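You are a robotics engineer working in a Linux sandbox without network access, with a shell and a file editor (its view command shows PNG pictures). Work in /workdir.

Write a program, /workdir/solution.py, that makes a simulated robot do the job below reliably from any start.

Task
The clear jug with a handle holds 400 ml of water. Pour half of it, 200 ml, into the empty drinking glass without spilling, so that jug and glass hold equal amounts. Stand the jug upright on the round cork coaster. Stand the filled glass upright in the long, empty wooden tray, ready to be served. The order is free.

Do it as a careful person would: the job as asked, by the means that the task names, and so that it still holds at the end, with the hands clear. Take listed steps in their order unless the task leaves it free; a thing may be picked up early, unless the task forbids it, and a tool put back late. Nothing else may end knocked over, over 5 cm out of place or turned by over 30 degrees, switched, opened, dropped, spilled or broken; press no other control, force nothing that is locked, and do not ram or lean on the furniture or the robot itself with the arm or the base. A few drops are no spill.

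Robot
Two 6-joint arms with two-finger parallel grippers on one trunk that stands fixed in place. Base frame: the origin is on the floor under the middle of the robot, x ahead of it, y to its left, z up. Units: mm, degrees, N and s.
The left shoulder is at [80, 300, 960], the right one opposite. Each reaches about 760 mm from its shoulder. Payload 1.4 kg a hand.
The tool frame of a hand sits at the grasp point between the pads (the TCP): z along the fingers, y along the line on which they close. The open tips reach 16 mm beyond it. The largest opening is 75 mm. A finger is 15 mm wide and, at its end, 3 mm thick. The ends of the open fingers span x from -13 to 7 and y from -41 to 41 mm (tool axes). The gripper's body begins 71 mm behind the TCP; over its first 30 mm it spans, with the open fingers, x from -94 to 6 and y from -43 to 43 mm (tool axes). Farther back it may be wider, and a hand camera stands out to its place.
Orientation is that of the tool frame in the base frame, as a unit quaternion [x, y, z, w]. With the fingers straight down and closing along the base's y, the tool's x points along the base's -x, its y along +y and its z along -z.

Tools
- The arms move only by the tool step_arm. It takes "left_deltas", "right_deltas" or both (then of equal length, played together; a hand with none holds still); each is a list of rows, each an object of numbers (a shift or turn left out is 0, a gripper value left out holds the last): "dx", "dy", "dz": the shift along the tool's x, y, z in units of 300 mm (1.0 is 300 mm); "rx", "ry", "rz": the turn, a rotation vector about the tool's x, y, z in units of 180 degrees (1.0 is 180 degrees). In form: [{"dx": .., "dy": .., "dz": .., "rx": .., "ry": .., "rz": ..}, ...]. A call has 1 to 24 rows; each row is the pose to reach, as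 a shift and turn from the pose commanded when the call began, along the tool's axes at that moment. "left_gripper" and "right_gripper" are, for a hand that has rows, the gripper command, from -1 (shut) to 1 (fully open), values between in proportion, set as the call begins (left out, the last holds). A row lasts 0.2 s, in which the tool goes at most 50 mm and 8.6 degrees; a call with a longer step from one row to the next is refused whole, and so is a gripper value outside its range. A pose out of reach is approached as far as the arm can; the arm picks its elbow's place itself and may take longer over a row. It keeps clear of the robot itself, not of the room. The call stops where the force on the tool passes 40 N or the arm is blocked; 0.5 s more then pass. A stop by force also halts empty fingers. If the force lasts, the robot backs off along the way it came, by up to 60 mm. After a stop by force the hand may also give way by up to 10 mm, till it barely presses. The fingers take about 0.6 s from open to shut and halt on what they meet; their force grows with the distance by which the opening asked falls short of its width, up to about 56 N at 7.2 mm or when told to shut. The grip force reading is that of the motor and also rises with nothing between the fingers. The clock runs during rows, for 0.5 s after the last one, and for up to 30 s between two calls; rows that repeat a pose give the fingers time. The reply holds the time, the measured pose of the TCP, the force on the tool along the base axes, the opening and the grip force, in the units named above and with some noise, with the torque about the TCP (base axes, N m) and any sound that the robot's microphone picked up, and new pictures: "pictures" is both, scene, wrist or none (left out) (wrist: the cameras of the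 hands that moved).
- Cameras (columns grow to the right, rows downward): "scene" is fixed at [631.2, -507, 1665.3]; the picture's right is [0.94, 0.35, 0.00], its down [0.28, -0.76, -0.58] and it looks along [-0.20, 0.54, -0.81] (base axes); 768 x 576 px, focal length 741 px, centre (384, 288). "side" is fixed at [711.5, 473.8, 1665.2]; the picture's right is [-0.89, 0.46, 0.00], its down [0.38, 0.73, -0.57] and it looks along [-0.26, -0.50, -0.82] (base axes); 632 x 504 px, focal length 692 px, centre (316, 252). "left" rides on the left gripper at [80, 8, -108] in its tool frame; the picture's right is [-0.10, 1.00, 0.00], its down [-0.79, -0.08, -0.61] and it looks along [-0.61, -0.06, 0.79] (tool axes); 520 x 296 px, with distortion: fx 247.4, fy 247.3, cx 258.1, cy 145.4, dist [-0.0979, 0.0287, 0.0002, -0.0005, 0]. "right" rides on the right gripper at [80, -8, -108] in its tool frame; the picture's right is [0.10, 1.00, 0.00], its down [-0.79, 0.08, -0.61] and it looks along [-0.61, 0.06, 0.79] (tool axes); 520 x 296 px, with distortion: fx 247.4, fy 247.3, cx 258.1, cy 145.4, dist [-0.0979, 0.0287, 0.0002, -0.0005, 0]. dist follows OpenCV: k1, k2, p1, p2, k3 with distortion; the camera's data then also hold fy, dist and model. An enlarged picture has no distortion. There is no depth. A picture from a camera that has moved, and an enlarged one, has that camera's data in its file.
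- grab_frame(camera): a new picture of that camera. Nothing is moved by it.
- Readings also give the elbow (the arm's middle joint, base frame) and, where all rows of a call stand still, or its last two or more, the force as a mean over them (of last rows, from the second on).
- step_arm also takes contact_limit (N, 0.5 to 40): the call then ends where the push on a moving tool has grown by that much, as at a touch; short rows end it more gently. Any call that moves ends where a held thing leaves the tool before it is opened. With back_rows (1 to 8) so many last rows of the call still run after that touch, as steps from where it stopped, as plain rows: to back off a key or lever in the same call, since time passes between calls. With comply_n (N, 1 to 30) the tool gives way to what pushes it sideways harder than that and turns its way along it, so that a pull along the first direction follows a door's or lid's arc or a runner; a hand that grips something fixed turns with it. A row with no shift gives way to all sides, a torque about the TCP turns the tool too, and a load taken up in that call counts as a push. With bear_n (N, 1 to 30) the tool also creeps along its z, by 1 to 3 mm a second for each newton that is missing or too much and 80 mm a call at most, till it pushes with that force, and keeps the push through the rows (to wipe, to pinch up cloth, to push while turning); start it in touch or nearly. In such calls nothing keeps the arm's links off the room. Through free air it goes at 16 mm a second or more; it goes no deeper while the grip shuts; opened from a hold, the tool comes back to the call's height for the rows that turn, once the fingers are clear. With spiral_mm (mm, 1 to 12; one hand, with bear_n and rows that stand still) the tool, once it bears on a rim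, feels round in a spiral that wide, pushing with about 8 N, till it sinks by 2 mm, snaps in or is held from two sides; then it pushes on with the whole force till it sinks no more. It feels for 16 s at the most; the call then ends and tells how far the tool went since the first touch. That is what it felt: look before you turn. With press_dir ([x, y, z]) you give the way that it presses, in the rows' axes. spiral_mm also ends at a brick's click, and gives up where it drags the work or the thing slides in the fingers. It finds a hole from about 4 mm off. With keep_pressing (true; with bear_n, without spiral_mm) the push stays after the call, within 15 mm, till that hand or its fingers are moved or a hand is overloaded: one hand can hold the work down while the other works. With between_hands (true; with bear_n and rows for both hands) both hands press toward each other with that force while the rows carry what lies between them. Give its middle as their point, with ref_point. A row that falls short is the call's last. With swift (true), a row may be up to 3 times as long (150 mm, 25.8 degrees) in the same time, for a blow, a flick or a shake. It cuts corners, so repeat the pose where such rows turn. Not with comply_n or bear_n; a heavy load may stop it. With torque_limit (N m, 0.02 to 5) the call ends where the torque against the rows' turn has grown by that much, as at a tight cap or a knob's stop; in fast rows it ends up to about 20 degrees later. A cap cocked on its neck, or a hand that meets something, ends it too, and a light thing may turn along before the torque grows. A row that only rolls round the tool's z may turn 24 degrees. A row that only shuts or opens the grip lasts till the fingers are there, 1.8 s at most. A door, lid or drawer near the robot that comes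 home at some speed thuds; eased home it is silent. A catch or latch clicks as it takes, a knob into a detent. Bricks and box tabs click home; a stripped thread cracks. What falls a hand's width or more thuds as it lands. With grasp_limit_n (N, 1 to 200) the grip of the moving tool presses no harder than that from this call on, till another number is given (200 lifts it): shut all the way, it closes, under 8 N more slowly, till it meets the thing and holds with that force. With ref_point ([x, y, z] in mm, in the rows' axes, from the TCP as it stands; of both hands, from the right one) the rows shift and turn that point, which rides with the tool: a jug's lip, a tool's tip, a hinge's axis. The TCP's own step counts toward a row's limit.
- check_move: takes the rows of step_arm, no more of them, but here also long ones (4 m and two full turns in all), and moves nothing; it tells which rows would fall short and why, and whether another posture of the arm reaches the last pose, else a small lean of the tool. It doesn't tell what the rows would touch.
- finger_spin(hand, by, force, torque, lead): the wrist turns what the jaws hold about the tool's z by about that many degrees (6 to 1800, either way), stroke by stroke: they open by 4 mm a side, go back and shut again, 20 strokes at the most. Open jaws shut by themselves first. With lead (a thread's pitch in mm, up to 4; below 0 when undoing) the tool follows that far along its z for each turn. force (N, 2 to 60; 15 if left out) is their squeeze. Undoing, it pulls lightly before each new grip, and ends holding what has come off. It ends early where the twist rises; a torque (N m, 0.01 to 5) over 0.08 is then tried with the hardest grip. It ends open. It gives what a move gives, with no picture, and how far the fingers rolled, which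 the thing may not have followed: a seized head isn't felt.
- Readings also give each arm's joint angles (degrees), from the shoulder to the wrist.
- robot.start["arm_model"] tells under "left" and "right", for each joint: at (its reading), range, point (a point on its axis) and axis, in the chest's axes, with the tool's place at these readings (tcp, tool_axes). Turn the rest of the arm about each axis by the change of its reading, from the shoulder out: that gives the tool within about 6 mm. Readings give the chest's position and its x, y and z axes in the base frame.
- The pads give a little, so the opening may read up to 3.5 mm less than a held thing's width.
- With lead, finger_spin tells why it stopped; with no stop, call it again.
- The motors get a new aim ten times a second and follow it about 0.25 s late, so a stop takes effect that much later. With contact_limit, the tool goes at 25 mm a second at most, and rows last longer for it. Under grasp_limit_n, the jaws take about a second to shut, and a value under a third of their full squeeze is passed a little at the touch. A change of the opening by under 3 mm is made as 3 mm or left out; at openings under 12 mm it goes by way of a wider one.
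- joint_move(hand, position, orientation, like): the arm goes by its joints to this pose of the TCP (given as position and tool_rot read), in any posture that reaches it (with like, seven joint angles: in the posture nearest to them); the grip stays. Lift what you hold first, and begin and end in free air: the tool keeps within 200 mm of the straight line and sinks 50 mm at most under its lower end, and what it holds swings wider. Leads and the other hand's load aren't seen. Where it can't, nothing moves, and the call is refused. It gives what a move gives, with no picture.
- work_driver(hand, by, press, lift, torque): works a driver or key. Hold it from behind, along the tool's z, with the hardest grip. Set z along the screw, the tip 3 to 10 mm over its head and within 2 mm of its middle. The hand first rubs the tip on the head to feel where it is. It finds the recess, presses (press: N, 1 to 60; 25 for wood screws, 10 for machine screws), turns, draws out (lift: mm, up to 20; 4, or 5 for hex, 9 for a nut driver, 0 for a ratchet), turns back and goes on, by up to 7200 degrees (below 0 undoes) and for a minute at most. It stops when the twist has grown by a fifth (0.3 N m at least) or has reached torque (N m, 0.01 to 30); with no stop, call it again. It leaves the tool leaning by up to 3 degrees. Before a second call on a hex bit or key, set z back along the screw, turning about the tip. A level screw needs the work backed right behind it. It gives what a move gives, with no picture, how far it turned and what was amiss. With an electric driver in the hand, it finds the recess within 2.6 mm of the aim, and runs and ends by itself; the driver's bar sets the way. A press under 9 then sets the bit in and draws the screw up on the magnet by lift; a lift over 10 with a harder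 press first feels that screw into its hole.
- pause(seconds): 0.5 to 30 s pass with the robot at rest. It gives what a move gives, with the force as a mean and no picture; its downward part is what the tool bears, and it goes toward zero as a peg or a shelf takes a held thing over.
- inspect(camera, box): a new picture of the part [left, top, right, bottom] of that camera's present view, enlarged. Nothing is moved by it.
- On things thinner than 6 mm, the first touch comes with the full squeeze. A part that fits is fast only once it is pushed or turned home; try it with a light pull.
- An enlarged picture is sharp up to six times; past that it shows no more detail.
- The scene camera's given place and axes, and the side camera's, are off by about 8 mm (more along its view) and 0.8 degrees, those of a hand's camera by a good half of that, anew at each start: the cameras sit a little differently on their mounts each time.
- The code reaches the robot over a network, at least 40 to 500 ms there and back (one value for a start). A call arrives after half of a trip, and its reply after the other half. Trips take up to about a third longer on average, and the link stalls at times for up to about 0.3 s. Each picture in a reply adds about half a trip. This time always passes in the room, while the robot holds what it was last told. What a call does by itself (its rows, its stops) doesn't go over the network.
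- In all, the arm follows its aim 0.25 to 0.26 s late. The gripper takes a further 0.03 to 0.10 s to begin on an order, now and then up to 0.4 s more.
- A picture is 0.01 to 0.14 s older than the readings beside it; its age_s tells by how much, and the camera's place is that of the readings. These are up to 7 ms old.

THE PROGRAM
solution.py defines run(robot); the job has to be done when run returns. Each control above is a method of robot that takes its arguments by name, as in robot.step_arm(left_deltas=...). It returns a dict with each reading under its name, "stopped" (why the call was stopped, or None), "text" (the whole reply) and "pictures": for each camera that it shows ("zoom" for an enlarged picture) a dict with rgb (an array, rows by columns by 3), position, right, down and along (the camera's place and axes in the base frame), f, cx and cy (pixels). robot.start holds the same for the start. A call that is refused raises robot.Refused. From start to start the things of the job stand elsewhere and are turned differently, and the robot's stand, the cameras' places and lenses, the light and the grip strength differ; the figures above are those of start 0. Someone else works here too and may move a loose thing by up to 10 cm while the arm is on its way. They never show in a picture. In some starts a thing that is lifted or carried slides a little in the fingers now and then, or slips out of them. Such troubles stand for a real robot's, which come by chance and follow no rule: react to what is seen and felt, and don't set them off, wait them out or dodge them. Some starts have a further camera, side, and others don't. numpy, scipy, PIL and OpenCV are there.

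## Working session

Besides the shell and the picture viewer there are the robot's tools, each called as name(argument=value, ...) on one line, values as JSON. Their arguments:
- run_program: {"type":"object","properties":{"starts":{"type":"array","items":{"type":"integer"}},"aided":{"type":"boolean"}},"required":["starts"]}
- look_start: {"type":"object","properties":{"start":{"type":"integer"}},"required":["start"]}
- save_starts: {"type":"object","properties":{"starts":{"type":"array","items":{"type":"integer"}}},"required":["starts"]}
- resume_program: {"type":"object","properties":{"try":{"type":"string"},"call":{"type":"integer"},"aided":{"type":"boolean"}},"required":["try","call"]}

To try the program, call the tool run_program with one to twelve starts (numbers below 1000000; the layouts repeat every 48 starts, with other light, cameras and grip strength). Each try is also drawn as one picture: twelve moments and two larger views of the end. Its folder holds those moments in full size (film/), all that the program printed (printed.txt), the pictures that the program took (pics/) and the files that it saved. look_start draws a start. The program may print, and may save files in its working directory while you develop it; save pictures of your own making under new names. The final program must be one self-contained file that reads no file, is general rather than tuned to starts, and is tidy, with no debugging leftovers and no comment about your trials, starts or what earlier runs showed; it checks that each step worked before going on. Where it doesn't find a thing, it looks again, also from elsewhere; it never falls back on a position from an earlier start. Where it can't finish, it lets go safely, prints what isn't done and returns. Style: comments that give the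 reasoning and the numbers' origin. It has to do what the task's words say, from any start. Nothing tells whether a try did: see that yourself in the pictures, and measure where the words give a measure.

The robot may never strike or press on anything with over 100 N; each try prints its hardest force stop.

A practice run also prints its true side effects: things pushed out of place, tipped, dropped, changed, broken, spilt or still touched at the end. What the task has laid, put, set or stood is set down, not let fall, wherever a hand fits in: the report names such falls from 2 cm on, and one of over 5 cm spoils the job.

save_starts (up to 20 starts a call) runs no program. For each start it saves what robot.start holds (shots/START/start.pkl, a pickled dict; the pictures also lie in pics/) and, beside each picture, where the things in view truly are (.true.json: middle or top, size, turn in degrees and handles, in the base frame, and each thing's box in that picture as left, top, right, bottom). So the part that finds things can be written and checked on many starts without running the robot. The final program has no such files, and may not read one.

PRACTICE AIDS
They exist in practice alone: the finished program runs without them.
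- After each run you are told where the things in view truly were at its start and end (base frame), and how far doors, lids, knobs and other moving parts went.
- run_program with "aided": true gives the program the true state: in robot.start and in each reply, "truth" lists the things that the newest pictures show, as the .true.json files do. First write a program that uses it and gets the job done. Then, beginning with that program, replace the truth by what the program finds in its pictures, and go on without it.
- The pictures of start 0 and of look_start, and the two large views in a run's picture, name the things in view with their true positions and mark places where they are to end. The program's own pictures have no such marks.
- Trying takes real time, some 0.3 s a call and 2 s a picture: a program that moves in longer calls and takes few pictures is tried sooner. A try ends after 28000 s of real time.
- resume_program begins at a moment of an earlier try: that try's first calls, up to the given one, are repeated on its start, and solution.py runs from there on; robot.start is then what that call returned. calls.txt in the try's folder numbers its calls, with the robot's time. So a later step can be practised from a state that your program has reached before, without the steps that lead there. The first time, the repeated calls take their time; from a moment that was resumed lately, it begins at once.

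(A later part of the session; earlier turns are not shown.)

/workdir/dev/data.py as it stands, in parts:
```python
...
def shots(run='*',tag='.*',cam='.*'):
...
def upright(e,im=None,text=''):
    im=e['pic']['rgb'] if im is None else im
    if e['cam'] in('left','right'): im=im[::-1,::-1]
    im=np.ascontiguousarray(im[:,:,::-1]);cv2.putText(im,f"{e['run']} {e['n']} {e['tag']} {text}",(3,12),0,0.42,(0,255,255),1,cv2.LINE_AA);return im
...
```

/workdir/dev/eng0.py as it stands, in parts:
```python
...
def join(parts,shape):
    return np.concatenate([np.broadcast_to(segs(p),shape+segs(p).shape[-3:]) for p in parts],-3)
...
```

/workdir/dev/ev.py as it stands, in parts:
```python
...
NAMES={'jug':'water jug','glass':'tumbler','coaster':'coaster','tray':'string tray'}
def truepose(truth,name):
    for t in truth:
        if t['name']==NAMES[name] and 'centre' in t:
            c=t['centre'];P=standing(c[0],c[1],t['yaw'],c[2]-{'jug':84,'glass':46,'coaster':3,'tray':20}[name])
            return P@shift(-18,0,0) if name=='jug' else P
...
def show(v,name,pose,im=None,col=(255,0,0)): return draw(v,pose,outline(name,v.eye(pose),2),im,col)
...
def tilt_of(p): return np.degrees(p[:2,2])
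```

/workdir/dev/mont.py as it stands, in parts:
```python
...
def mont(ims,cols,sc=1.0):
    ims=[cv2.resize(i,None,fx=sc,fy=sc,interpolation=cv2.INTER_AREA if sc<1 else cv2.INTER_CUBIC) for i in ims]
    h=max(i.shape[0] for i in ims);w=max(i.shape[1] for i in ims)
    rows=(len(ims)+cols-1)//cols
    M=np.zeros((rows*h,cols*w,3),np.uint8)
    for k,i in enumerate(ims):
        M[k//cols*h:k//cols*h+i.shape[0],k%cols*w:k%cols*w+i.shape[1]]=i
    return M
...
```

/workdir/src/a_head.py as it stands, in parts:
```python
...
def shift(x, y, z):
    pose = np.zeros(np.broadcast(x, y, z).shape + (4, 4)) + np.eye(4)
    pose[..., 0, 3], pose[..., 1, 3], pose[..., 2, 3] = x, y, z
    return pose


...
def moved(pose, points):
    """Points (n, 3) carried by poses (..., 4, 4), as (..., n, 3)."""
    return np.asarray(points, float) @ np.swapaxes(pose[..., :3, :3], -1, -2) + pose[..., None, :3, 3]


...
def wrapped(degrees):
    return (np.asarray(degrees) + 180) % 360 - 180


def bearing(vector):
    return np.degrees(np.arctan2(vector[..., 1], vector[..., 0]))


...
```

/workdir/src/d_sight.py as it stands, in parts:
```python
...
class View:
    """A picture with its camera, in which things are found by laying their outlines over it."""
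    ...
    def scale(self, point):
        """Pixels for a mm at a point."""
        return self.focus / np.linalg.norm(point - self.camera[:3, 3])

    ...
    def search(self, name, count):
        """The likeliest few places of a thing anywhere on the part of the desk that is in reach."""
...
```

```bash
cd /workdir; cat src/d_sight.py
```

```text
# ---------------------------------------------------------------- what the things look like
# Clear glass has no colour to go by, only fine lines: rims, outlines, the edge of the water.
# Each thing is a set of such lines, measured off enlarged pictures, in its own frame.

HEIGHTS = {"jug": 167, "glass": 92, "coaster": 6, "tray": 40}
WALLS = {"jug": ([0, 20, 40, 65, 90, 115, 140, 167], [43.8, 45.5, 46.9, 46.2, 43, 40, 38, 40.3]),
         "glass": ([0, 92], [35.2, 39.8])}  # heights, and the outer radius at each
HANDLE = np.array([[54, 0, 148], [68, 0, 143], [76.5, 0, 135], [82, 0, 120], [81, 0, 98], [74.5, 0, 79.5],
                   [67, 0, 61], [53.5, 0, 50]])  # its middle line
# The edge of a finger as its own camera sees it; y counts outward from the pad.
FINGER = np.array([[-39.1, 0.7, -29.9], [-6.5, -0.4, 13.4], [7.1, 1.2, 19.5], [5.7, 7.5, -8.4],
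                   [8.6, 22.5, -52.2], [7.7, 23.5, -59.5]])


def dense(corners, steps):
    corners = np.asarray(corners, float)
    marks = np.linspace(0, len(corners) - 1, steps * (len(corners) - 1) + 1)
    return np.stack([np.interp(marks, np.arange(len(corners)), column) for column in corners.T], -1)


def round_points(radius, degrees, z):
    angle = np.radians(degrees)
    return np.stack(np.broadcast_arrays(radius * np.cos(angle), radius * np.sin(angle), z), -1)


def flared(radius, degrees, z):
    """Points on the jug's wall, which the spout draws out by 11 mm at the rim."""
    spout = 11 * np.exp(-(wrapped(degrees - 180) / 22) ** 2) * np.clip((z - 136) / 31, 0, 1)
    return round_points(radius + spout, degrees, z)


def outline(name, eye, fine):
    """The lines that a thing shows to an eye at this place in its frame; fine sets their steps."""
    toward = bearing(eye)[..., None]
    around = np.linspace(0, 360, 24 * fine + 1)
    front = toward + np.linspace(-60, 60, 5 * fine + 1)
    if name == "coaster":
        return [round_points(49.5, around, 6), round_points(50, front, 0)]
    if name == "tray":
        corners = np.array([[1, 1, 1], [-1, 1, 1], [-1, -1, 1], [1, -1, 1], [1, 1, 1]])
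        return [dense(corners * size, 4 * fine) for size in ([125, 65, 40], [121, 61, 40], [125, 65, 0])]
    z = np.linspace(5, HEIGHTS[name] - 5, (12 if name == "jug" else 7) * fine)
    radius = np.interp(z, *WALLS[name])
    # The outline of a turned shape lies where the line of sight grazes it.
    graze = (radius + np.gradient(radius, z) * (eye[..., 2:] - z)) / np.hypot(eye[..., :1], eye[..., 1:2])
    graze = np.degrees(np.arccos(graze.clip(-1, 1)))
    foot = round_points(WALLS[name][1][0], front, 0.5)
    if name == "glass":
        return [round_points(38.4, around, 91.3), round_points(33, around[::2], 10), foot,
                round_points(radius, toward - graze, z), round_points(radius, toward + graze, z)]
    bar, half = dense(HANDLE, fine), np.array([6, 7.6, 6])
    aside = np.cross(np.gradient(bar, axis=0), bar - eye[..., None, :]) * half
    aside *= half / np.linalg.norm(aside, axis=-1, keepdims=True)
    return [flared(39, around, 167), foot, bar + aside, bar - aside,
            flared(radius, toward - graze, z), flared(radius, toward + graze, z)]


def climb(rate, mean, spread, rounds=7, count=140):
    """Seeks the peak of rate: draws trials, then draws anew like the best of them, and so on.

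    Gives the best trial, its rating, and the spread that is left.
    """
    random = np.random.default_rng(0)
    best = mean = np.asarray(mean, float)
    spread = np.diag(spread) if np.ndim(spread) == 1 else spread
    for _ in range(rounds):
        trials = np.vstack([best, mean + random.standard_normal((count, len(mean))) @ spread])
        ratings = rate(trials)
        top = trials[np.argsort(-ratings)[:count // 8]]
        scatter = 0.6 * (top - mean).T @ (top - mean) / len(top) + 0.4 * spread.T @ spread
        best, mean, spread = top[0], top.mean(0), np.linalg.cholesky(scatter + 1e-9 * np.eye(len(mean))).T
    return best, ratings.max(), spread


def nudged(pose, pivot, changes):
    """A pose shifted and turned (mm and a rotation vector, base axes) about a point."""
    change = shift(*(pivot + changes[..., :3]).T)
    change[..., :3, :3] = Rotation.from_rotvec(changes[..., 3:], degrees=True).as_matrix()
    return change @ shift(*-pivot) @ pose


class View:
    """A picture with its camera, in which things are found by laying their outlines over it."""

    def __init__(self, picture, offset=0.0):
        self.rgb = picture["rgb"].astype(np.float32)
        self.camera = shift(*(picture["position"] + offset))
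        self.camera[:3, :3] = np.c_[picture["right"], picture["down"], picture["along"]]
        self.focus, self.centre = picture["f"], np.array([picture["cx"], picture["cy"]]) - 0.5
        self.free = np.ones(self.rgb.shape[:2], np.uint8)  # not behind the camera's own fingers
        self.fields = {}

    def pixels(self, poses, points):
        local = moved(inverse(self.camera) @ poses, points)
        return (self.centre + self.focus * local[..., :2] / local[..., 2:].clip(1)).astype(np.float32)

    def eye(self, poses):
        return moved(inverse(poses), self.camera[None, :3, 3])[..., 0, :]

    def scale(self, point):
        """Pixels for a mm at a point."""
        return self.focus / np.linalg.norm(point - self.camera[:3, 3])

    def field(self, blur):
        """For each pixel, how clearly a line runs there and which way, blurred by so many pixels.

        The strength is taken against the neighbourhood and the grain, so that a faint line counts
        like a bold one in any light. The way is kept as twice and four times the angle: then light
        on dark is the same as dark on light, and lines that run across cancel out.
        """
        blur = round(2 * blur) / 2
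        if not self.fields:
            grey = cv2.GaussianBlur(self.rgb.mean(2), None, 1)
            way = cv2.Scharr(grey, -1, 0, 1) - 1j * cv2.Scharr(grey, -1, 1, 0)
            power = abs(way) ** 2 + 1e-6
            grain = 6 * np.median(power) + 1
            clear = self.free * power / np.sqrt((cv2.GaussianBlur(power, None, 2.5) + grain) * (power + grain))
            twice = way ** 2 / power
            self.fields[0] = (np.dstack([twice, twice ** 2]) * clear[..., None] / 2).astype(np.complex64).view(np.float32)
        if blur not in self.fields:
            self.fields[blur] = cv2.GaussianBlur(self.fields[0], None, blur)
        return self.fields[blur]

    @staticmethod
    def sample(image, pixels):
        rows = pixels.reshape(-1, *pixels.shape[-2:])
        values = [cv2.remap(image, part, None, cv2.INTER_LINEAR) for part in np.array_split(rows, len(rows) // 30000 + 1)]
        return np.concatenate(values).reshape(pixels.shape[:-1] + image.shape[2:])

    def match(self, poses, lines, blur):
        """How well the picture bears out these lines at each pose: about 0 for none, 1 for all."""
        marks = []
        for line in lines:
            pixels = self.pixels(poses, line)
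            way = np.diff(pixels, axis=-2).view(np.complex64)[..., 0]
            twice = way.conj() ** 2 / (abs(way) ** 2 + 1e-9)
            seen = self.sample(self.field(blur), (pixels[..., 1:, :] + pixels[..., :-1, :]) / 2).view(np.complex64)
            marks.append((seen[..., 0] * twice + seen[..., 1] * twice ** 2).real.mean(-1))
        # The root favours a pose that explains all lines fairly over one that explains a few well.
        roots = np.sqrt(np.clip(marks, -0.1, None) + 0.15)
        return np.average(roots, 0, [line.shape[-2] for line in lines]) ** 2 - 0.15

    def wooden(self, poses, name):
        """The share of the coaster's or tray's top that has the warm colour of wood and cork."""
        x, y = choices(np.linspace(-1, 1, 5), (-1, 0, 1))
        points = np.c_[x, y, 0 * x + 1] * ([110, 52, 35] if name == "tray" else [30, 30, 6])
        red, green, blue = np.moveaxis(self.sample(self.rgb, self.pixels(poses, points)), -1, 0)
        return ((red > 1.25 * blue + 8) & (red > 1.03 * green) & (red < 1.7 * green)).mean(-1)

    def rate(self, name, poses, blur, fine=1):
        rating = self.match(poses, outline(name, self.eye(poses), fine), blur)
        return rating * self.wooden(poses, name) if name in ("coaster", "tray") else rating

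    def fit(self, name, guess, shifts, turns, anchor=None):
        """The pose near a guess that the picture bears out best, and how well.

        shifts and turns tell by how much the guess is typically off along and about the base's
        axes, where the turns are about the point anchor.
        """
        middle = moved(guess, [[0, 0, HEIGHTS[name] / 2]])[0]
        anchor = middle if anchor is None else anchor
        doubt, scale = np.r_[shifts, turns], self.scale(middle)

        def rate(poses, blur, fine):
            change = poses @ inverse(guess)
            change = np.c_[moved(change, [anchor])[:, 0] - anchor, Rotation.from_matrix(change[:, :3, :3]).as_rotvec(degrees=True)]
            return self.rate(name, poses, blur * scale, fine) - 0.004 * ((change / doubt) ** 2).sum(-1)

        count = 2000 + int(10 * shifts[0] * shifts[1])
        trials = nudged(guess, anchor, np.random.default_rng(0).standard_normal((count, 6)) * doubt)
        ratings, fits = rate(trials, 2.5, 1), []
        for _ in range(4):
            pose = trials[ratings.argmax()]
            ratings[np.linalg.norm(trials[:, :3, 3] - pose[:3, 3], axis=1) < 0.7 * min(shifts[0], 15)] = -1
            pivot = middle + pose[:3, 3] - guess[:3, 3]
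            change, _, spread = climb(lambda changes: rate(nudged(pose, pivot, changes), 1.5, 1), np.zeros(6),
                                      np.minimum(doubt, [5, 5, 5, 3, 3, 6]))
            change, rating, spread = climb(lambda changes: rate(nudged(pose, pivot, changes), 0.7, 2), change, 1.5 * spread)
            fits.append((nudged(pose, pivot, change), rating))
        return max(fits, key=lambda fit: fit[1])

    def search(self, name, count):
        """The likeliest few places of a thing anywhere on the part of the desk that is in reach."""
        step = 8 if name == "tray" else 5
        poses = standing(*choices(np.arange(220, 880, step), np.arange(-440, 320, step),
                                  np.arange(0, 180, 6) if name == "tray" else [0]))
        middles = self.sample(self.free, self.pixels(poses, [[0, 0, HEIGHTS[name] / 2]]))[:, 0]
        poses = poses[middles > 0]
        if name in ("coaster", "tray") and len(poses):
            poses = poses[self.wooden(poses, name) > 0.45]
        if not len(poses):
            return []
        blur = 0.5 * step * self.scale(poses[:, :3, 3].mean(0))
        ratings, places = self.rate(name, poses, blur), []
        while len(places) < count and ratings.max() > 0:
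            place = poses[ratings.argmax()]
            ratings[np.linalg.norm(poses[:, :2, 3] - place[:2, 3], axis=1) < 25] = 0
            if name == "jug":
                turned = place @ turn("z", np.arange(0, 360, 10))
                place = turned[self.rate(name, turned, blur, 2).argmax()]
            places.append(place)
        return places


def finger_lines(opening):
    edge = dense(FINGER, 8) + [0, opening / 2, 0]
    return [edge, edge * [1, -1, 1]]


def mount_error(view, arm):
    """How far a hand's camera sits from its given place, in the tool frame, told by the open fingers."""
    lines = finger_lines(arm.opening)

    def rate(errors, blur):
        return view.match(arm.pose @ shift(*-errors.T), lines, blur)

    error, _, spread = climb(lambda errors: rate(errors, 2), np.zeros(3), [5, 4, 6])
    error, rating, _ = climb(lambda errors: rate(errors, 0), error, 2 * spread)
    return error, rating


def hide_hand(view, arm):
    """Blanks the camera's own fingers and the rail that they run on."""
    fingers = [np.vstack([line, [[8, line[-1, 1], -85], [-60, line[0, 1], -65]]]) for line in finger_lines(arm.opening)]
    rail = [[6, -50, -66], [6, 50, -66], [6, 50, -110], [6, -50, -110]]
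    for part in (*fingers, rail):
        cv2.fillPoly(view.free, [view.pixels(arm.pose, part).astype(np.int32)], 0)
    view.free = cv2.erode(view.free, np.ones((7, 7), np.uint8))


def levelled(pose, anchor):
    """Stands a pose upright by turning it about a point."""
    axis = np.cross(pose[:3, 2], [0, 0, 1])
    return nudged(pose, anchor, np.r_[0, 0, 0, np.degrees(axis)])
```

```bash
cd /workdir; cat dev/job_aided.py dev/dbg.py
```

```text
NAMES={'jug':'water jug','glass':'tumbler','coaster':'coaster','tray':'string tray'}
class Counted:
    def __init__(s,robot): s.robot=robot;s.n=0;s.start=robot.start;s.Refused=robot.Refused
    def __getattr__(s,k):
        def f(**kw):
            s.n+=1;r=getattr(s.robot,k)(**kw)
            for l in r['text'].split('\n'):
                if 'reach' in l or 'sound' in l or 'heard' in l: print('!!',s.n,l[:200])
            return r
        return f
def run(robot):
    import pickle
    robot=Counted(robot);L,A=Arm(robot,'left'),Arm(robot,'right');P={};pl=Planner([L,A],P);log=[];E={}
    def note(r,names=NAMES):
        for k in names:
            for t in r['truth']:
                if t['name']==NAMES[k] and ('centre' in t or k=='tray'):
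                    c=t.get('centre',t.get('top'));P[k]=standing(c[0],c[1],t['yaw'],c[2]-84 if k=='jug' else 750 if k!='glass' else c[2]-46)
                    if k=='jug': P[k]=P[k]@shift(-17.5,0,0)
    note(robot.start);cams=[c for c in('scene','side') if c in robot.start['pictures']]
    mounts={a.side:inverse(a.pose)@np.r_[np.c_[tuple(robot.start['pictures'][a.side][k] for k in('right','down','along','position'))],[[0,0,0,1]]] for a in(L,A)}
    def shot(tag,cam,pts=None):
        p=dict(robot.start['pictures'][cam])
        if cam in mounts:
            C=(L if cam=='left' else A).pose@mounts[cam];p.update(right=C[:3,0],down=C[:3,1],along=C[:3,2],position=C[:3,3])
        b=None if pts is None else boxof(p,pts)
        if b is None or b[2]-b[0]<20 or b[3]-b[1]<20: b=[0,0,p['rgb'].shape[1],p['rgb'].shape[0]]
        r=robot.inspect(camera=cam,box=b)
        log.append(dict(tag=tag,cam=cam,n=robot.n,pic=dict(r['pictures']['zoom']),truth=r['truth'],left=L.pose,right=A.pose,places=dict(P),expect=dict(E),opening=(L.opening,A.opening)));pickle.dump(log[-1],open('shot%03d.pkl'%len(log),'wb'));return r
    def around(name,pad=25):
        h={'jug':166,'glass':92,'coaster':6,'tray':40}[name];r={'jug':70,'glass':40,'coaster':50,'tray':130}[name]
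        return moved(P[name],np.vstack([ring(r+pad,-pad/2),ring(r+pad,h+pad/2)]))
    def travel(arm,pose,tag=''):
        route,room=pl.route(arm,pose)
        if room.max()<5: print('route',tag,room.round())
        arm.follow(route,pace=40)
    def park(arm): travel(arm,shift(230,520*arm.sign,1000)@pointing(50*arm.sign,60),'park')
    def look(arm,name,heading,tag=''):
        pose,room=pl.viewpoint(arm,name,heading)
        if room<8: print('view',name,room)
        travel(arm,pose,'look');arm.settle();shot('look '+name+tag+' plain',arm.side);note(shot('look '+name+tag,arm.side,around(name)),[name])
    def take(arm,name,grip,mass):
        arm.settle();arm.grip(0);arm.load_at=(inverse(grip)@WEIGHS_AT[name])[:3]
        arm.follow(np.array([arm.aim]*9),mass=mass,pace=8,learn=False);print('took',name,arm.opening)
    def put(arm,pose,opening):
        path=arm.joints(between(arm.target,pose));arm.follow(np.vstack([path,[path[-1]]*9]),mass=np.r_[[arm.mass]*len(path),np.linspace(arm.mass,0,9)],pace=6,learn=False,halts=False)
        q=arm.joints(arm.pose);print('put',(arm.pose[:3,3]-arm.target[:3,3]).round(),(q-arm.aim).round(),'order',arm.order.round())
        arm.aim=q;arm.bias=arm.bias*0;arm.follow(q[None],learn=False);arm.grip(opening);print('opened',(arm.joints(arm.pose)-q).round(1))
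    def pinch(arm,name,grip,mass):
        look(arm,name,bearing((P[name]@grip)[:3,2]));arm.grip(44)
        arm.straight(shift(0,0,48)@P[name]@grip);arm.settle();J=P[name];note(shot('over '+name,arm.side,around(name,15)),[name])
        if name=='glass': P[name]=standing(*P[name][:2,3],bearing(J[:3,0]))
        arm.straight(P[name]@grip,pace=10);take(arm,name,grip,mass)
    def report(tag,name,exp):
        E[name]=exp
        for cam in cams:
            t=truth(shot(tag,cam,moved(exp,np.vstack([ring(100,-20),ring(100,180)]))),NAMES[name])
            if t: print(tag,'d',(inverse(exp)@[*t['centre'],1]-([17.5,0,84,1] if name=='jug' else [0,0,46,1]))[:3].round(),'yaw',round(float(wrapped(t['yaw']-bearing(exp[:3,0])))),'tilt',t['tilt'],'of',round(np.degrees(np.arccos(exp[2,2].clip(-1,1)))));return t
    for a in(L,A): a.straight(shift(*a.target[:2,3],990)@pointing(bearing(a.target[:3,3]-a.base),70))
    for a in(L,A): park(a)
    area=cube([560,-50,830],330,90)
    for cam in cams:
        note(shot('area',cam,area))
    for k in('jug','glass'): shot('zoom '+k,cams[0],around(k,40))
    for k in range(3):
        if pl.handle_room(A,P['jug'],0.72)>0.8*GOOD: break
        look(A,'coaster',bearing(P['coaster'][:3,3]-A.base))
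        goal=shift(0,0,6)@P['coaster'];grip,path,info=pl.turning(A,0.72,goal);print('turn',np.round(info))
        pinch(A,'jug',grip,0.72)
        A.straight(path[0]@grip,pace=8,learn=False);A.follow(A.joints(path@grip),pace=22);A.settle()
        end=shift(0,0,756-path[-1][2,3])@path[-1];report('over coaster','jug',A.pose@inverse(grip))
        put(A,shift(0,0,-2)@end@grip,44);A.straight(shift(0,0,70)@A.target,pace=15);P['jug']=end;report('on coaster','jug',end);note(dict(truth=log[-1]['truth']),['jug'])
    A.grip(75);look(A,'jug',bearing((P['jug']@HANDLE_GRIP)[:3,2]),' handle');A.grip(32)
    A.straight(P['jug']@HANDLE_GRIP@shift(0,0,-60));A.settle();shot('before handle plain','right');shot('before handle','right',moved(P['jug'],cube([50,0,90],55,70)))
    home=P['jug'];A.straight(home@HANDLE_GRIP,pace=8);take(A,'jug',HANDLE_GRIP,0.72)
    def regrip(tag,grip):
        exp=A.pose@inverse(grip);t=report(tag,'jug',exp);t=truth(shot('held '+tag,'right'),'water jug') or t
        d=inverse(exp)@[*t['centre'],1];J=shift(*t['centre'])@turn('z',t['yaw'])@turn('y',t['tilt']*np.sign(d[2]-84+60*-exp[2,0]))@shift(-17.5,0,-84)
        return inverse(J)@A.pose
    grip=HANDLE_GRIP;A.straight(shift(0,0,30)@home@grip,pace=8,learn=False);grip=regrip('lifted',grip)
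    heading,floor,info=pl.pour(A,0.72,grip);pose,wi=pl.watch(L,A,heading,floor,grip);print('pour',heading,floor,np.round(info),np.round(wi))
    A.straight(shift(0,0,floor-home[2,3])@home@grip,pace=8,learn=False)
    del P['jug'];A.straight(pouring(P['glass'],heading,READY,floor)@grip,pace=20,halts=False)
    travel(L,pose,'watch');L.settle();shot('watch plain','left');shot('empty','left',around('glass',15));tilt=READY;true=0
    while True:
        new=tilt+(10 if true<48 else 4 if true<58 else 2)
        A.follow(A.joints(pouring(P['glass'],heading,np.linspace(tilt,new,6),floor)@grip),pace=12,mass=0.72-0.2*np.clip((true-64)/8,0,1));tilt=new
        if true>58: robot.pause(seconds=1.5)
        E['jug']=A.pose@inverse(grip);r=shot('pour','left',around('glass',15));t=truth(r,'water jug')
        if true<58 or true>70 or not t: t=truth(shot('mouth','left',moved(P['glass'],cube([0,0,110],45,105))),'water jug') or t
        if 50<true<58 or not t: t=report('t%d'%tilt,'jug',A.pose@inverse(grip))
        true=t['tilt'] if t else tilt;
        if true>=72 or tilt>80: break
    robot.pause(seconds=2)
    A.follow(A.joints(pouring(P['glass'],heading,np.linspace(tilt,READY,20),floor)@grip),pace=25,mass=0.52);robot.pause(seconds=2);shot('poured','left',around('glass',15));park(L)
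    yaws=np.arange(0,360,5);ends=standing(*P['coaster'][:2,3],yaws,756);room=pl.handle_room(A,ends,0.52);end=ends[(np.minimum(room,18)-0.02*abs(wrapped(yaws-heading-180))).argmax()]
    A.straight(shift(0,0,floor-756)@end@grip,pace=20,halts=False);A.settle();grip=regrip('back',grip);A.straight(shift(0,0,15)@end@grip,pace=10)
    put(A,shift(0,0,-2)@end@grip,32);shot('released','right');report('released','jug',end);A.straight(A.target@shift(0,0,-60),pace=10);A.straight(shift(0,0,90)@A.target@turn('y',15));P['jug']=end;report('on coaster','jug',end)
    A.grip(75);look(A,'jug',bearing((end@HANDLE_GRIP)[:3,2]),' after');park(A)
    room,arm,yaw,grip,spot,end_yaw,pitch=pl.serving(0.42);print('serve',round(room),arm.side,yaw,spot,end_yaw,pitch)
    look(arm,'tray',end_yaw)
    P['glass']=standing(*P['glass'][:2,3],yaw);g0=P['glass']
    look0=look
    def look(arm,name,heading,tag=''): look0(arm,name,heading,tag);P['glass']=standing(*P['glass'][:2,3],yaw)
    pinch(arm,'glass',grip,0.42)
    end=standing(*moved(P['tray'],[[*spot,0]])[0,:2],end_yaw,754);path=carrying(P['glass'],end,end_yaw-yaw,0,62,30)
    arm.straight(path[0]@grip,pace=8,learn=False);arm.follow(arm.joints(path@grip),pace=20,halts=False);shot('held glass',arm.side);report('over tray','glass',arm.pose@inverse(grip))
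    put(arm,shift(0,0,-2)@end@grip,44);arm.straight(shift(0,0,50)@arm.target,pace=12);P['glass']=end;arm.grip(75);look0(arm,'glass',end_yaw,' served');park(arm);report('in tray','glass',end)
    for cam in cams: shot('area end',cam,area)
def truth(r,name):
    for t in r.get('truth',[]):
        if t['name']==name and 'centre' in t: return t
def project0(p,X):
    d=np.asarray(X,float)-p['position'];z=d@p['along'];x=d@p['right']/z;y=d@p['down']/z
    if 'dist' in p:
        k1,k2,p1,p2,k3=p['dist'];r2=x*x+y*y;k=1+k1*r2+k2*r2*r2+k3*r2**3
        x,y=x*k+2*p1*x*y+p2*(r2+2*x*x),y*k+p1*(r2+2*y*y)+2*p2*x*y
    return np.stack([p['cx']+p['f']*x,p['cy']+p.get('fy',p['f'])*y],-1)
def boxof(p,X,pad=0):
    u=project0(p,X);h,w=p['rgb'].shape[:2]
    return [int(max(0,u[:,0].min()-pad)),int(max(0,u[:,1].min()-pad)),int(min(w,u[:,0].max()+pad)),int(min(h,u[:,1].max()+pad))]
def cube(c,r,h): return np.array([[c[0]+a*r,c[1]+b*r,c[2]+d*h] for a in(-1,1) for b in(-1,1) for d in(-1,1)])
def swing(A,T,**k): A.follow(np.linspace(A.aim,A.joints(T),30),**k)
```

```bash
cd /workdir; cat dev/ev.py dev/ev4.py dev/ev3.py dev/ev1.py dev/off.py dev/data.py dev/mont.py; ls runs/022_start1 | head -80; cat runs/022_start1/printed.txt; cat shots/1/pics/000_scene.true.json | head -80
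```

```text
import sys,time,json;sys.path.insert(0,'/workdir/dev')
from data import *
for f in('a_head','b_arm','c_plan','d_sight'): exec(open(f'/workdir/src/{f}.py').read())
np.set_printoptions(precision=2,suppress=True,linewidth=190,legacy='1.25')
NAMES={'jug':'water jug','glass':'tumbler','coaster':'coaster','tray':'string tray'}
def truepose(truth,name):
    for t in truth:
        if t['name']==NAMES[name] and 'centre' in t:
            c=t['centre'];P=standing(c[0],c[1],t['yaw'],c[2]-{'jug':84,'glass':46,'coaster':3,'tray':20}[name])
            return P@shift(-18,0,0) if name=='jug' else P
def draw(v,pose,parts,im=None,col=(255,0,0),sc=1):
    im=np.ascontiguousarray(v.rgb.astype(np.uint8)) if im is None else im
    for p in parts:
        for q in v.pixels(pose,p): 
            if abs(q).max()<1e4: cv2.circle(im,tuple(np.rint(((q+.5)*sc-.5)*16).astype(int)),11,col,-1,cv2.LINE_AA,4)
    return im
def show(v,name,pose,im=None,col=(255,0,0)): return draw(v,pose,outline(name,v.eye(pose),2),im,col)
def startshots(ss=range(36)):
    for s in ss:
        d=pickle.load(open(f'/workdir/shots/{s}/start.pkl','rb'));T=sum((json.load(open(f'/workdir/shots/{s}/pics/000_{c}.true.json'))['things'] for c in d['pictures']),[])
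        for c in('scene','side'):
            if c in d['pictures']: yield dict(run=f's{s}',n=0,tag='start',cam=c,pic=d['pictures'][c],truth=T,own=json.load(open(f'/workdir/shots/{s}/pics/000_{c}.true.json'))['things'])
class FakeArm:
    def __init__(s,e,side=None): side=side or e['cam'];s.pose=e[side];s.opening=e['opening'][side=='right']
_M={}
def mount(e):
    k=(e['run'],e['cam'])
    if k not in _M:
        c=[mount_error(View(f['pic']),FakeArm(f)) for f in shots(e['run'],'.*plain',e['cam']) if FakeArm(f).opening>70][:3];_M[k]=max(c,key=lambda c:c[1])[0]
    return _M[k]
def view_of(e):
    if e['cam'] not in('left','right'): return View(e['pic'])
    a=FakeArm(e);v=View(e['pic'],a.pose[:3,:3]@mount(e));hide_hand(v,a);return v
def tilt_of(p): return np.degrees(p[:2,2])
from ev import *
def profile(v,name,p,z,wall):
    t=bearing(v.eye(p));r=np.interp(z,*WALLS[name])-wall;out=[]
    for a in(t+np.linspace(-70,70,40),t+180+np.linspace(-80,80,40)):
        out.append(v.match(p,[round_points(r[:,None],a,z[:,None])],0.5*v.scale(p[:3,3])))
    return out
def peaks(z,s,n=2):
    s=s.copy();o=[]
    for _ in range(n): i=s.argmax();o.append('%.1f:%.2f'%(z[i],s[i]));s[abs(z-z[i])<4]=-1
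    return ' '.join(o)
ims=[]
for e in shots(sys.argv[1],sys.argv[2],'left|right'):
    name='jug' if 'jug' in e['tag'] else 'glass';v=view_of(e);T=truepose(e['truth'],name);p,r=v.fit(name,T,(15,15,6),(3,3,6 if name=='jug' else .01),e[e['cam']][:3,3])
    z=np.arange(14,88,.25);a,b=profile(v,name,p,z,float(sys.argv[3]));t=[t['tilt'] for t in e['truth'] if t['name']=='water jug']
    if e['tag']=='pour' and t and t[0]<60: continue
    print(e['run'][4:],e['tag'].ljust(18),t,'%.2f'%r,'near',peaks(z,a),' far',peaks(z,b),' both',peaks(z,(a+b)/2))
    L=z[(a+b).argmax()];ims.append(upright(e,draw(v,p,[round_points(np.interp(L,*WALLS[name])-2.5,np.arange(0,360,15),L)]))[:,130:390])
cv2.imwrite('/workdir/view/m1.png',mont(ims[:24],6,1))
from ev import *
ims=[];rng=np.random.default_rng(1)
def tr(e):
    for t in e['truth']:
        if t['name']=='water jug': return t
    return dict(tilt=None,yaw=None)
for run in sorted({e['run'] for e in shots(sys.argv[1],'area')}):
  grip=HANDLE_GRIP
  for e in shots(run,'held lifted|held back|mouth|released','left|right'):
    v=view_of(e);tcp=e['right'][:3,3];R=[]
    if e['cam']=='right':
        for k in range(3):
            G=e['right']@inverse(HANDLE_GRIP);G=nudged(G,tcp,rng.normal(0,1,6));R.append(v.fit('jug',G,(4,4,5),(7,7,6),tcp))
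        p,r=max(R,key=lambda a:a[1]);g=inverse(p)@e['right'];d=HANDLE_GRIP@inverse(g)
        if e['tag']=='held lifted': grip=g
        print(run[4:],e['tag'].ljust(12),np.array([a[1] for a in R]),'tcp in jug',g[:3,3].round(1),'rot',Rotation.from_matrix(d[:3,:3]).as_rotvec(degrees=True).round(1),'spread',np.ptp([tilt_of(a[0]) for a in R],axis=0).round(1),'tilt',np.hypot(*tilt_of(p)).round(1),tr(e)['tilt'],'yaw',bearing(p[:3,0]).round(),tr(e)['yaw'])
        im=show(v,'jug',p)
    else:
        gl,rg=v.fit('glass',e['places']['glass'],(15,15,6),(3,3,.01),e['left'][:3,3]);fix=e['places']['glass']@inverse(gl);fix=levelled(gl,e['left'][:3,3]);fix=shift(*(e['places']['glass'][:3,3]-fix[:3,3]))@fix@inverse(gl)
        G0=inverse(fix)@e['right']@inverse(grip)
        for k in range(3):
            lip=moved(G0,[LIP])[0];G=nudged(G0,lip,rng.normal(0,1,6));R.append(v.fit('jug',G,(13,13,13),(5,5,5),lip))
        p,r=max(R,key=lambda a:a[1]);J=fix@p;hd=bearing(-J[:3,0]+J[:3,2]);F=standing(*e['places']['glass'][:2,3],hd)
        print(run[4:],e['tag'].ljust(12),np.array([a[1] for a in R]),'glass %.2f'%rg,'lip',moved(inverse(F)@J,[LIP])[0].round(1),'off',(moved(p,[LIP])-moved(G0,[LIP]))[0].round(),'spread',np.ptp([moved(a[0],[LIP])[0] for a in R],axis=0).round(1),'tilt',np.degrees(np.arccos(J[2,2])).round(1),tr(e)['tilt'],'read',np.degrees(np.arccos((e['right']@inverse(grip))[2,2])).round(1),'roll',np.degrees(J[2,1]).round(1))
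        im=show(v,'glass',gl,show(v,'jug',p),(0,255,0))
    ims.append(upright(e,im))
cv2.imwrite('/workdir/view/m1.png',mont([i for k,i in enumerate(ims) if k%9 in(0,1,4,6,7)][:20],5,.62))
from ev import *
name=sys.argv[1];out=[]
for e in startshots(range(0,36,int(sys.argv[2]))):
    v=View(e['pic']);T=truepose(e['truth'],name);vis=truepose(e['own'],name) is not None;t=time.time()
    step=8 if name=='tray' else 5
    x,y,yaw=choices(np.arange(240,880,step),np.arange(-430,320,step),np.arange(0,180,6) if name=='tray' else [0])
    P=standing(x,y,yaw);s=v.scale(np.array([500,0,750]))
    if name in('tray','coaster'): P=P[v.wooden(P,name)>0.45]
    if not len(P): print(e['run'],e['cam'],'none',vis);continue
    r=v.rate(name,P,0.5*step*s);c=[]
    for k in range(6):
        i=r.argmax();p=P[i];r0=r[i];r[np.linalg.norm(P[:,:2,3]-p[:2,3],axis=1)<20]=-9
        if name=='jug': Q=p@turn('z',np.arange(0,360,10));p=Q[v.rate(name,Q,0.5*step*s,2).argmax()]
        sd=np.array([4,4,3,.3,.3,5 if name=='jug' else 2 if name=='tray' else .01]);pv=p[:3,3]+[0,0,HEIGHTS[name]/2]
        f=lambda X,b:v.rate(name,nudged(p,pv,X),b,2)-0.003*((X[:,2:5]/[8,.8,.8])**2).sum(1)
        X,_,A=climb(lambda X:f(X,1.5),np.zeros(6),sd,4,80);X,val,A=climb(lambda X:f(X,.5),X,A,4,80);q=nudged(p,pv,X);c.append((val,np.linalg.norm(q[:2,3]-T[:2,3]),k,wrapped(bearing(q[:3,0])-bearing(T[:3,0])),q[:2,3]))
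    good=max([a for a in c if a[1]<40],default=(0,0,9,0),key=lambda a:a[0]);bad=max([a for a in c if a[1]>=40],default=(0,0,0,0,0),key=lambda a:a[0])
    print(e['run'],e['cam'],'vis' if vis else 'HID','true %.2f d%.0f k%d yaw%.0f'%good[:4],'false %.2f'%bad[0],np.round(bad[4]),'t%.1f'%(time.time()-t),'<<<' if bad[0]>good[0] else '')
import sys,pickle,json,time;sys.path.insert(0,'dev')
for f in('a_head','b_arm','c_plan'): exec(open(f'/workdir/src/{f}.py').read())
def layout(s):
    T={};d=pickle.load(open(f'/workdir/shots/{s}/start.pkl','rb'))
    for c in d['pictures']:
        for t in json.load(open(f'/workdir/shots/{s}/pics/000_{c}.true.json'))['things']:
            if 'centre' in t or t['name'] not in T: T[t['name']]=t
    P={}
    for k,n in(('jug','water jug'),('glass','tumbler'),('coaster','coaster'),('tray','string tray')):
        c=T[n].get('centre',T[n].get('top'));P[k]=standing(c[0],c[1],T[n]['yaw'])
    P['jug']=P['jug']@shift(-17.5,0,0)
    return d,P
def setup(s):
    d,P=layout(s)
    class R: start=d
    L,A=Arm(R,'left'),Arm(R,'right')
    for a in(L,A): a.aim=a.joints(shift(250,420*a.sign,1010)@pointing(30*a.sign,60))
    return L,A,Planner([L,A],P)
np.set_printoptions(legacy='1.25')
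if __name__=='__main__':
  for s in range(36):
    L,A,pl=setup(s);P=pl.places;t=time.time();out=[]
    for k in range(3):
        h=pl.handle_room(A,P['jug'],0.72);out.append('h%d'%h)
        if h>0.8*GOOD: break
        try: g,path,info=pl.turning(A,0.72,shift(0,0,6)@P['coaster'])
        except Trouble as e: out.append(str(e));break
        out.append(str(np.round(info).astype(int)));P['jug']=shift(0,0,756-path[-1][2,3])@path[-1]
    hd,fl,rm=pl.pour(A,0.72,HANDLE_GRIP);w,wi=pl.watch(L,A,hd,fl,HANDLE_GRIP)
    P['jug']=shift(0,0,6)@P['coaster']@turn('z',bearing(P['coaster'][:3,3]-A.base)-53-bearing(P['coaster'][:3,0]));sv=pl.serving(0.45)
    print(s,' '.join(out),'pour',hd,fl,np.round(rm),'watch',np.round(wi).astype(int),'serve',round(sv[0]),sv[1].side,sv[2],sv[4:],'t%.1f'%(time.time()-t))
np.set_printoptions(legacy='1.25')
import glob,pickle,re,cv2,numpy as np,sys
sys.path.insert(0,'/workdir/dev')
from mont import mont
def shots(run='*',tag='.*',cam='.*'):
    for r in sorted(glob.glob(f'/workdir/runs/{run}')):
        fs=sorted(glob.glob(r+'/shot*.pkl'))
        if not fs: continue
        try: idx=pickle.load(open(r+'/index.pkl','rb'));assert len(idx)==len(fs)
        except Exception:
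            idx=[(lambda e:(e['tag'],e['cam']))(pickle.load(open(f,'rb'))) for f in fs];pickle.dump(idx,open(r+'/index.pkl','wb'))
        for f,(t,c) in zip(fs,idx):
            if re.fullmatch(tag,t) and re.fullmatch(cam,c):
                e=pickle.load(open(f,'rb'));e['run']=r.split('/')[-1];yield e
def upright(e,im=None,text=''):
    im=e['pic']['rgb'] if im is None else im
    if e['cam'] in('left','right'): im=im[::-1,::-1]
    im=np.ascontiguousarray(im[:,:,::-1]);cv2.putText(im,f"{e['run']} {e['n']} {e['tag']} {text}",(3,12),0,0.42,(0,255,255),1,cv2.LINE_AA);return im
if __name__=='__main__':
    run,tag,cam,cols,sc=sys.argv[1:6]
    cv2.imwrite('/workdir/view/m1.png',mont([upright(e) for e in shots(run,tag,cam)],int(cols),float(sc)))
import sys,cv2,numpy as np
def mont(ims,cols,sc=1.0):
    ims=[cv2.resize(i,None,fx=sc,fy=sc,interpolation=cv2.INTER_AREA if sc<1 else cv2.INTER_CUBIC) for i in ims]
    h=max(i.shape[0] for i in ims);w=max(i.shape[1] for i in ims)
    rows=(len(ims)+cols-1)//cols
    M=np.zeros((rows*h,cols*w,3),np.uint8)
    for k,i in enumerate(ims):
        M[k//cols*h:k//cols*h+i.shape[0],k%cols*w:k%cols*w+i.shape[1]]=i
    return M
if __name__=='__main__':
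    out,cols,sc=sys.argv[1],int(sys.argv[2]),float(sys.argv[3])
    cv2.imwrite(out,mont([cv2.imread(f) for f in sys.argv[4:]],cols,sc))
calls.txt
film
film.png
index.pkl
pics
printed.txt
shot001.pkl
shot002.pkl
shot003.pkl
shot004.pkl
shot005.pkl
shot006.pkl
shot007.pkl
shot008.pkl
shot009.pkl
shot010.pkl
shot011.pkl
shot012.pkl
shot013.pkl
shot014.pkl
shot015.pkl
shot016.pkl
shot017.pkl
shot018.pkl
shot019.pkl
shot020.pkl
shot021.pkl
shot022.pkl
shot023.pkl
shot024.pkl
shot025.pkl
shot026.pkl
shot027.pkl
shot028.pkl
shot029.pkl
shot030.pkl
shot031.pkl
shot032.pkl
shot033.pkl
shot034.pkl
shot035.pkl
shot036.pkl
shot037.pkl
shot038.pkl
shot039.pkl
shot040.pkl
shot041.pkl
shot042.pkl
shot043.pkl
shot044.pkl
shot045.pkl
shot046.pkl
shot047.pkl
shot048.pkl
shot049.pkl
shot050.pkl
shot051.pkl
shot052.pkl
shot053.pkl
shot054.pkl
shot055.pkl
solution.py
turn [21. 20. 45. 30.  0.]
took jug 7.8
over coaster d [ 7. -4. -5.] yaw 6 tilt 7 of 1
put [-2. -0. 10.] [ 0.  2. -1.  1. -0. -0.] order [ 61.  84. 105.  58. -46.  76.]
opened [-0.1  0.1  0.   0.2  0.1  0.2]
on coaster d [19. -7.  0.] yaw 6 tilt 0 of 0
took jug 15.5
lifted d [-0.  4. -9.] yaw 4 tilt 5 of 1
pour 102 792.0 [17. 27.] [ 19. -10.  50. 225.  80.]
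t58 d [-2. -4. -2.] yaw 0 tilt 57 of 58
t62 d [-2. -4. -2.] yaw 0 tilt 61 of 62
back d [ 0. -2. -3.] yaw 0 tilt 13 of 0
put [3. 1. 4.] [-0. -0. -1. -1.  1.  0.] order [ 17.  63. 131. -44.  52.   0.]
opened [ 0.1  0.   0.   0.1  0.9 -0. ]
released d [  2. -21.   2.] yaw 29 tilt 9 of 0
on coaster d [ -6. -18.   0.] yaw 9 tilt 0 of 0
serve 28 left -20 (np.int64(0), np.int64(0)) -40 42
took glass 6.8
over tray d [ 4.  5. -7.] yaw 92 tilt 6 of 0
put [ 5. -1.  9.] [ 0.  0. -1.  1. -0.  0.] order [-14.  36.  55.  26. -19.  18.]
opened [ 0.2  0.1 -0.   0.1 -0.  -0.1]
in tray d [13.  8.  0.] yaw 92 tilt 0 of 0
{"time_s": 0.0, "things": [{"name": "water jug", "centre": [595.0, -160.0, 834.0], "size": [140.0, 95.0, 168.0], "yaw": -49.0, "tilt": 0, "foot_top_z": [750.0, 918.0], "handles": [[637.0, -208.0, 857.0]], "box": [325, 375, 391, 495]}, {"name": "tumbler", "centre": [400.0, 184.0, 796.0], "size": [80.0, 78.0, 92.0], "yaw": 71.0, "tilt": 0, "foot_top_z": [750.0, 842.0], "box": [428, 247, 474, 310]}, {"name": "coaster", "top": [300.0, -35.0, 756.0], "size": [80.0, 80.0], "yaw": 60.0}, {"name": "string tray", "top": [614.0, 83.0, 754.0], "size": [242.0, 122.0], "yaw": 4.0}, {"name": "practice notebook", "centre": [420.0, 350.0, 758.0], "size": [155.0, 210.0, 13.0], "yaw": -84.0, "tilt": 0, "foot_top_z": [752.0, 765.0], "box": [458, 231, 580, 315]}, {"name": "pencil", "centre": [390.0, 465.0, 756.0], "size": [172.0, 8.0, 8.0], "yaw": 7.0, "tilt": 0, "foot_top_z": [752.0, 760.0], "box": [534, 228, 580, 257]}, {"name": "computer mouse", "centre": [680.0, 295.0, 771.0], "size": [63.0, 112.0, 38.0], "yaw": -80.0, "tilt": 0, "foot_top_z": [752.0, 790.0], "box": [571, 337, 634, 388]}, {"name": "coaster", "centre": [300.0, -35.0, 753.0], "size": [100.0, 100.0, 6.0], "yaw": 60.0, "tilt":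 0, "foot_top_z": [750.0, 756.0], "box": [295, 292, 349, 335]}, {"name": "string tray", "centre": [614.0, 83.0, 770.0], "size": [250.0, 130.0, 40.0], "yaw": 4.0, "tilt": 0, "foot_top_z": [750.0, 790.0], "box": [405, 323, 575, 482]}, {"name": "desk lamp arm", "centre": [627.0, 355.0, 1181.0], "moves": "turns", "axis": [-0.78, -0.62, 0.0], "pivot": [895.0, 10.0, 1110.0], "now": 0.1, "shut_open": [-25.0, 30.0], "box": [644, 77, 743, 447]}, {"name": "mahogany ukulele", "centre": [427.0, 770.0, 789.0], "size": [202.0, 597.0, 73.0], "yaw": -26.0, "tilt": 0, "foot_top_z": [752.0, 825.0], "box": [541, 155, 768, 233]}, {"name": "desk pad", "centre": [544.0, 654.0, 751.0], "size": [809.0, 581.0, 2.0], "yaw": -90.0, "tilt": 0, "foot_top_z": [750.0, 752.0], "box": [429, 129, 768, 446]}, {"name": "keyboard", "centre": [705.0, 565.0, 765.0], "size": [440.0, 135.0, 26.0], "yaw": -86.0, "tilt": 0, "foot_top_z": [752.0, 778.0], "box": [606, 236, 768, 392]}]}
```

View /workdir/start0/pics/000_scene.png

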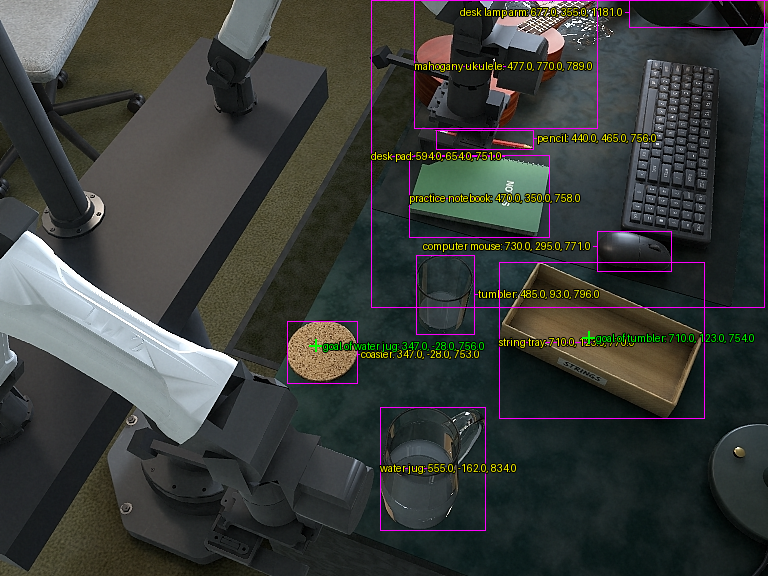

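```bash
cd /workdir; cat > dev/ev5.py <<'E'
from ev import *
ims=[]
for e in shots(sys.argv[1],'back|over coaster|over tray','scene|side'):
    name,tg=('glass','tray') if 'tray' in e['tag'] else ('jug','coaster');v=View(e['pic']);X=e['expect'][name];T=e['places'][tg]
    b,rb=v.fit(tg,T,(14,14,3),(.5,.5,2));d=T[:3,3]-b[:3,3]
    arm=min((e['left'],e['right']),key=lambda p:np.linalg.norm(p[:3,3]-X[:3,3]))
    h,rh=v.fit(name,shift(*-d)@X,(9,9,6),(5,5,6 if name=='jug' else .01),arm[:3,3]-d);H=shift(*d)@h
    t=[t for t in e['truth'] if t['name']==NAMES[name]]
    c=moved(H,[[18,0,84] if name=='jug' else [0,0,46]])[0]
    print(e['run'][4:],e['tag'].ljust(12),e['cam'],'base %.2f'%rb,d.round(),'held %.2f'%rh,'foot off',(H-X)[:3,3].round(),*(['err',(c-t[0]['centre']).round(),'tilt',np.hypot(*tilt_of(H)).round(1),t[0]['tilt'],'yaw',wrapped(bearing(H[:3,0])-t[0]['yaw']).round()] if t else ['hidden']),e['pic']['rgb'].shape)
    ims.append(upright(e,show(v,tg,b,show(v,name,h),(0,255,0))))
cv2.imwrite('/workdir/view/m1.png',mont(ims[:20],5,.5))
E
python dev/ev5.py '022*'
cat > dev/ev6.py <<'E'
from ev import *
for e in shots(sys.argv[1],'area.*','scene|side'):
    v=View(e['pic']);print(e['run'][4:],e['tag'],e['cam'],'scale %.2f'%v.scale(np.array([500,0,750])))
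    for name in('tray','coaster','jug','glass'):
        T=truepose(e['truth'],name);t=time.time();o=[]
        for g in v.search(name,3):
            p,r=v.fit(name,g,(5,5,3),(.5,.5,6 if name=='jug' else 3 if name=='tray' else .01))
            o.append('%.2f d%.0f%s'%(r,np.linalg.norm((p-T)[:2,3]) if T is not None else -1,' y%.0f'%wrapped(bearing(p[:3,0])-bearing(T[:3,0])) if T is not None and name in('jug','tray') else ''))
        print('   ',name.ljust(8),' | '.join(o),'t%.1f'%(time.time()-t))
E
python dev/ev6.py '022_start[12]'; grep -n "inspect" runs/022_start1/calls.txt | head -3
```

```text
start1 over coaster scene base 0.15 [20. 11. -3.] held 0.53 foot off [  1. -12. -10.] err [-8.  8. -4.] tilt 7.9 7 yaw 0.0 (576, 768, 3)
start1 back         scene base 0.28 [23.  5. -1.] held 0.37 foot off [-17. -14.   2.] err [-4.  2.  1.] tilt 12.8 13 yaw -0.0 (576, 768, 3)
start1 over tray    scene base 0.39 [24.  7.  3.] held 0.53 foot off [ 10.   4. -10.] err [ 0.  2. -4.] tilt 5.2 6 yaw -92.0 (576, 768, 3)
start2 over coaster scene base 0.45 [-1.  8. -1.] held 0.48 foot off [-2. -1.  3.] err [-2. -0. -1.] tilt 2.0 1 yaw 0.0 (576, 768, 3)
start2 back         scene base 0.28 [0. 6. 1.] held 0.42 foot off [-5. -7.  4.] err [-1. -0.  2.] tilt 5.0 6 yaw 0.0 (576, 768, 3)
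start2 over tray    scene base 0.27 [4. 8. 2.] held 0.49 foot off [-4.  1. -4.] err [0. 2. 0.] tilt 0.4 6 yaw -166.0 (576, 768, 3)
start3 over coaster scene base 0.18 [-19.  25.   0.] held 0.32 foot off [-9. -3.  5.] err [-7.  1.  0.] tilt 0.8 1 yaw 1.0 (576, 768, 3)
start3 back         scene base 0.24 [-16.  25.  -1.] held 0.41 foot off [-10.   1.   1.] err [-5.  3. -1.] tilt 3.0 4 yaw 1.0 (576, 768, 3)
start3 over tray    scene base 0.49 [-13.  19.  -2.] held 0.50 foot off [ 1.  5. -2.] err [ 1. -2.  7.] tilt 6.8 7 yaw 151.0 (576, 768, 3)
start4 over coaster scene base 0.21 [  5. -18.   1.] held 0.55 foot off [ -0. -23.   7.] err [-4.  1. -3.] tilt 4.6 5 yaw -0.0 (576, 768, 3)
start4 back         scene base 0.33 [  2. -17.  -3.] held 0.52 foot off [-8. -2. -7.] err [-1.  0. -1.] tilt 9.2 9 yaw 0.0 (576, 768, 3)
start4 over tray    scene base 0.25 [  6. -18.   2.] held 0.50 foot off [3. 6. 1.] err [-1. -0.  5.] tilt 5.6 2 yaw 80.0 (576, 768, 3)
start1 area scene scale 0.67
    tray     1.00 d-1 | 0.88 d-1 | 0.91 d-1 t1.0
    coaster  1.21 d-1 | 0.34 d-1 | 0.26 d-1 t0.3
    jug      0.53 d27 y-1 | 0.30 d189 y62 | 0.22 d42 y165 t0.9
    glass    0.41 d24 | 0.26 d383 | 0.17 d343 t0.6
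start1 area side scale 0.69
    tray     0.83 d-1 | 0.74 d-1 | 0.59 d-1 t1.0
    coaster  1.16 d-1 | 0.30 d-1 | 0.26 d-1 t0.4
    jug      0.65 d12 y5 | 0.32 d22 y65 | 0.29 d252 y158 t0.8
    glass    0.31 d357 | 0.29 d12 | 0.20 d421 t0.5
start1 area end scene scale 0.67
    tray     0.91 d-1 | 0.78 d-1 | 0.82 d-1 t0.9
    coaster  0.35 d-1 | 0.39 d-1 | 0.27 d-1 t0.3
    jug      0.66 d29 y1 | 0.31 d24 y-51 | 0.39 d37 y-40 t0.8
    glass    0.59 d25 | 0.23 d57 | 0.22 d40 t0.5
start1 area end side scale 0.69
    tray     0.82 d-1 | 0.74 d-1 | 0.26 d-1 t1.2
    coaster  0.54 d-1 | 0.41 d-1 | 0.30 d-1 t0.4
    jug      0.44 d25 y1 | 0.41 d16 y1 | 0.24 d402 y-21 t0.8
    glass    0.70 d10 | 0.24 d337 | 0.22 d93 t0.5
start2 area scene scale 0.67
    tray     0.99 d-1 | 0.91 d-1 | 0.86 d-1 t1.0
    coaster  1.17 d-1 | 0.32 d-1 | 0.25 d-1 t0.3
    jug      0.29 d167 y-78 | 0.45 d11 y2 | 0.27 d271 y-132 t0.7
    glass    0.44 d9 | 0.29 d251 | 0.19 d206 t0.6
start2 area side scale 0.77
    tray     1.02 d-1 | 0.60 d-1 | 0.95 d-1 t1.0
    coaster  1.29 d-1 | 0.28 d-1 | 0.22 d-1 t0.3
    jug      0.65 d8 y0 | 0.31 d217 y-82 | 0.35 d302 y-126 t0.7
    glass    0.55 d7 | 0.37 d219 | 0.19 d253 t0.4
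start2 area end scene scale 0.67
    tray     0.92 d-1 | 0.85 d-1 | 0.81 d-1 t1.0
    coaster  0.28 d-1 | 0.30 d-1 | 0.27 d-1 t0.3
    jug      0.58 d9 y0 | 0.27 d389 y-180 | 0.26 d403 y72 t0.5
    glass    0.77 d9 | 0.66 d8 | 0.27 d389 t0.4
start2 area end side scale 0.77
    tray     1.03 d-1 | 0.89 d-1 | 0.97 d-1 t0.7
    coaster  0.39 d-1 | 0.27 d-1 | 0.26 d-1 t0.2
    jug      0.57 d11 y1 | 0.34 d392 y-69 | 0.34 d393 y91 t0.7
    glass    0.64 d9 | 0.33 d382 | 0.23 d74 t0.4
5:5 9.3 s inspect
6:6 9.5 s inspect
7:7 9.7 s inspect
```

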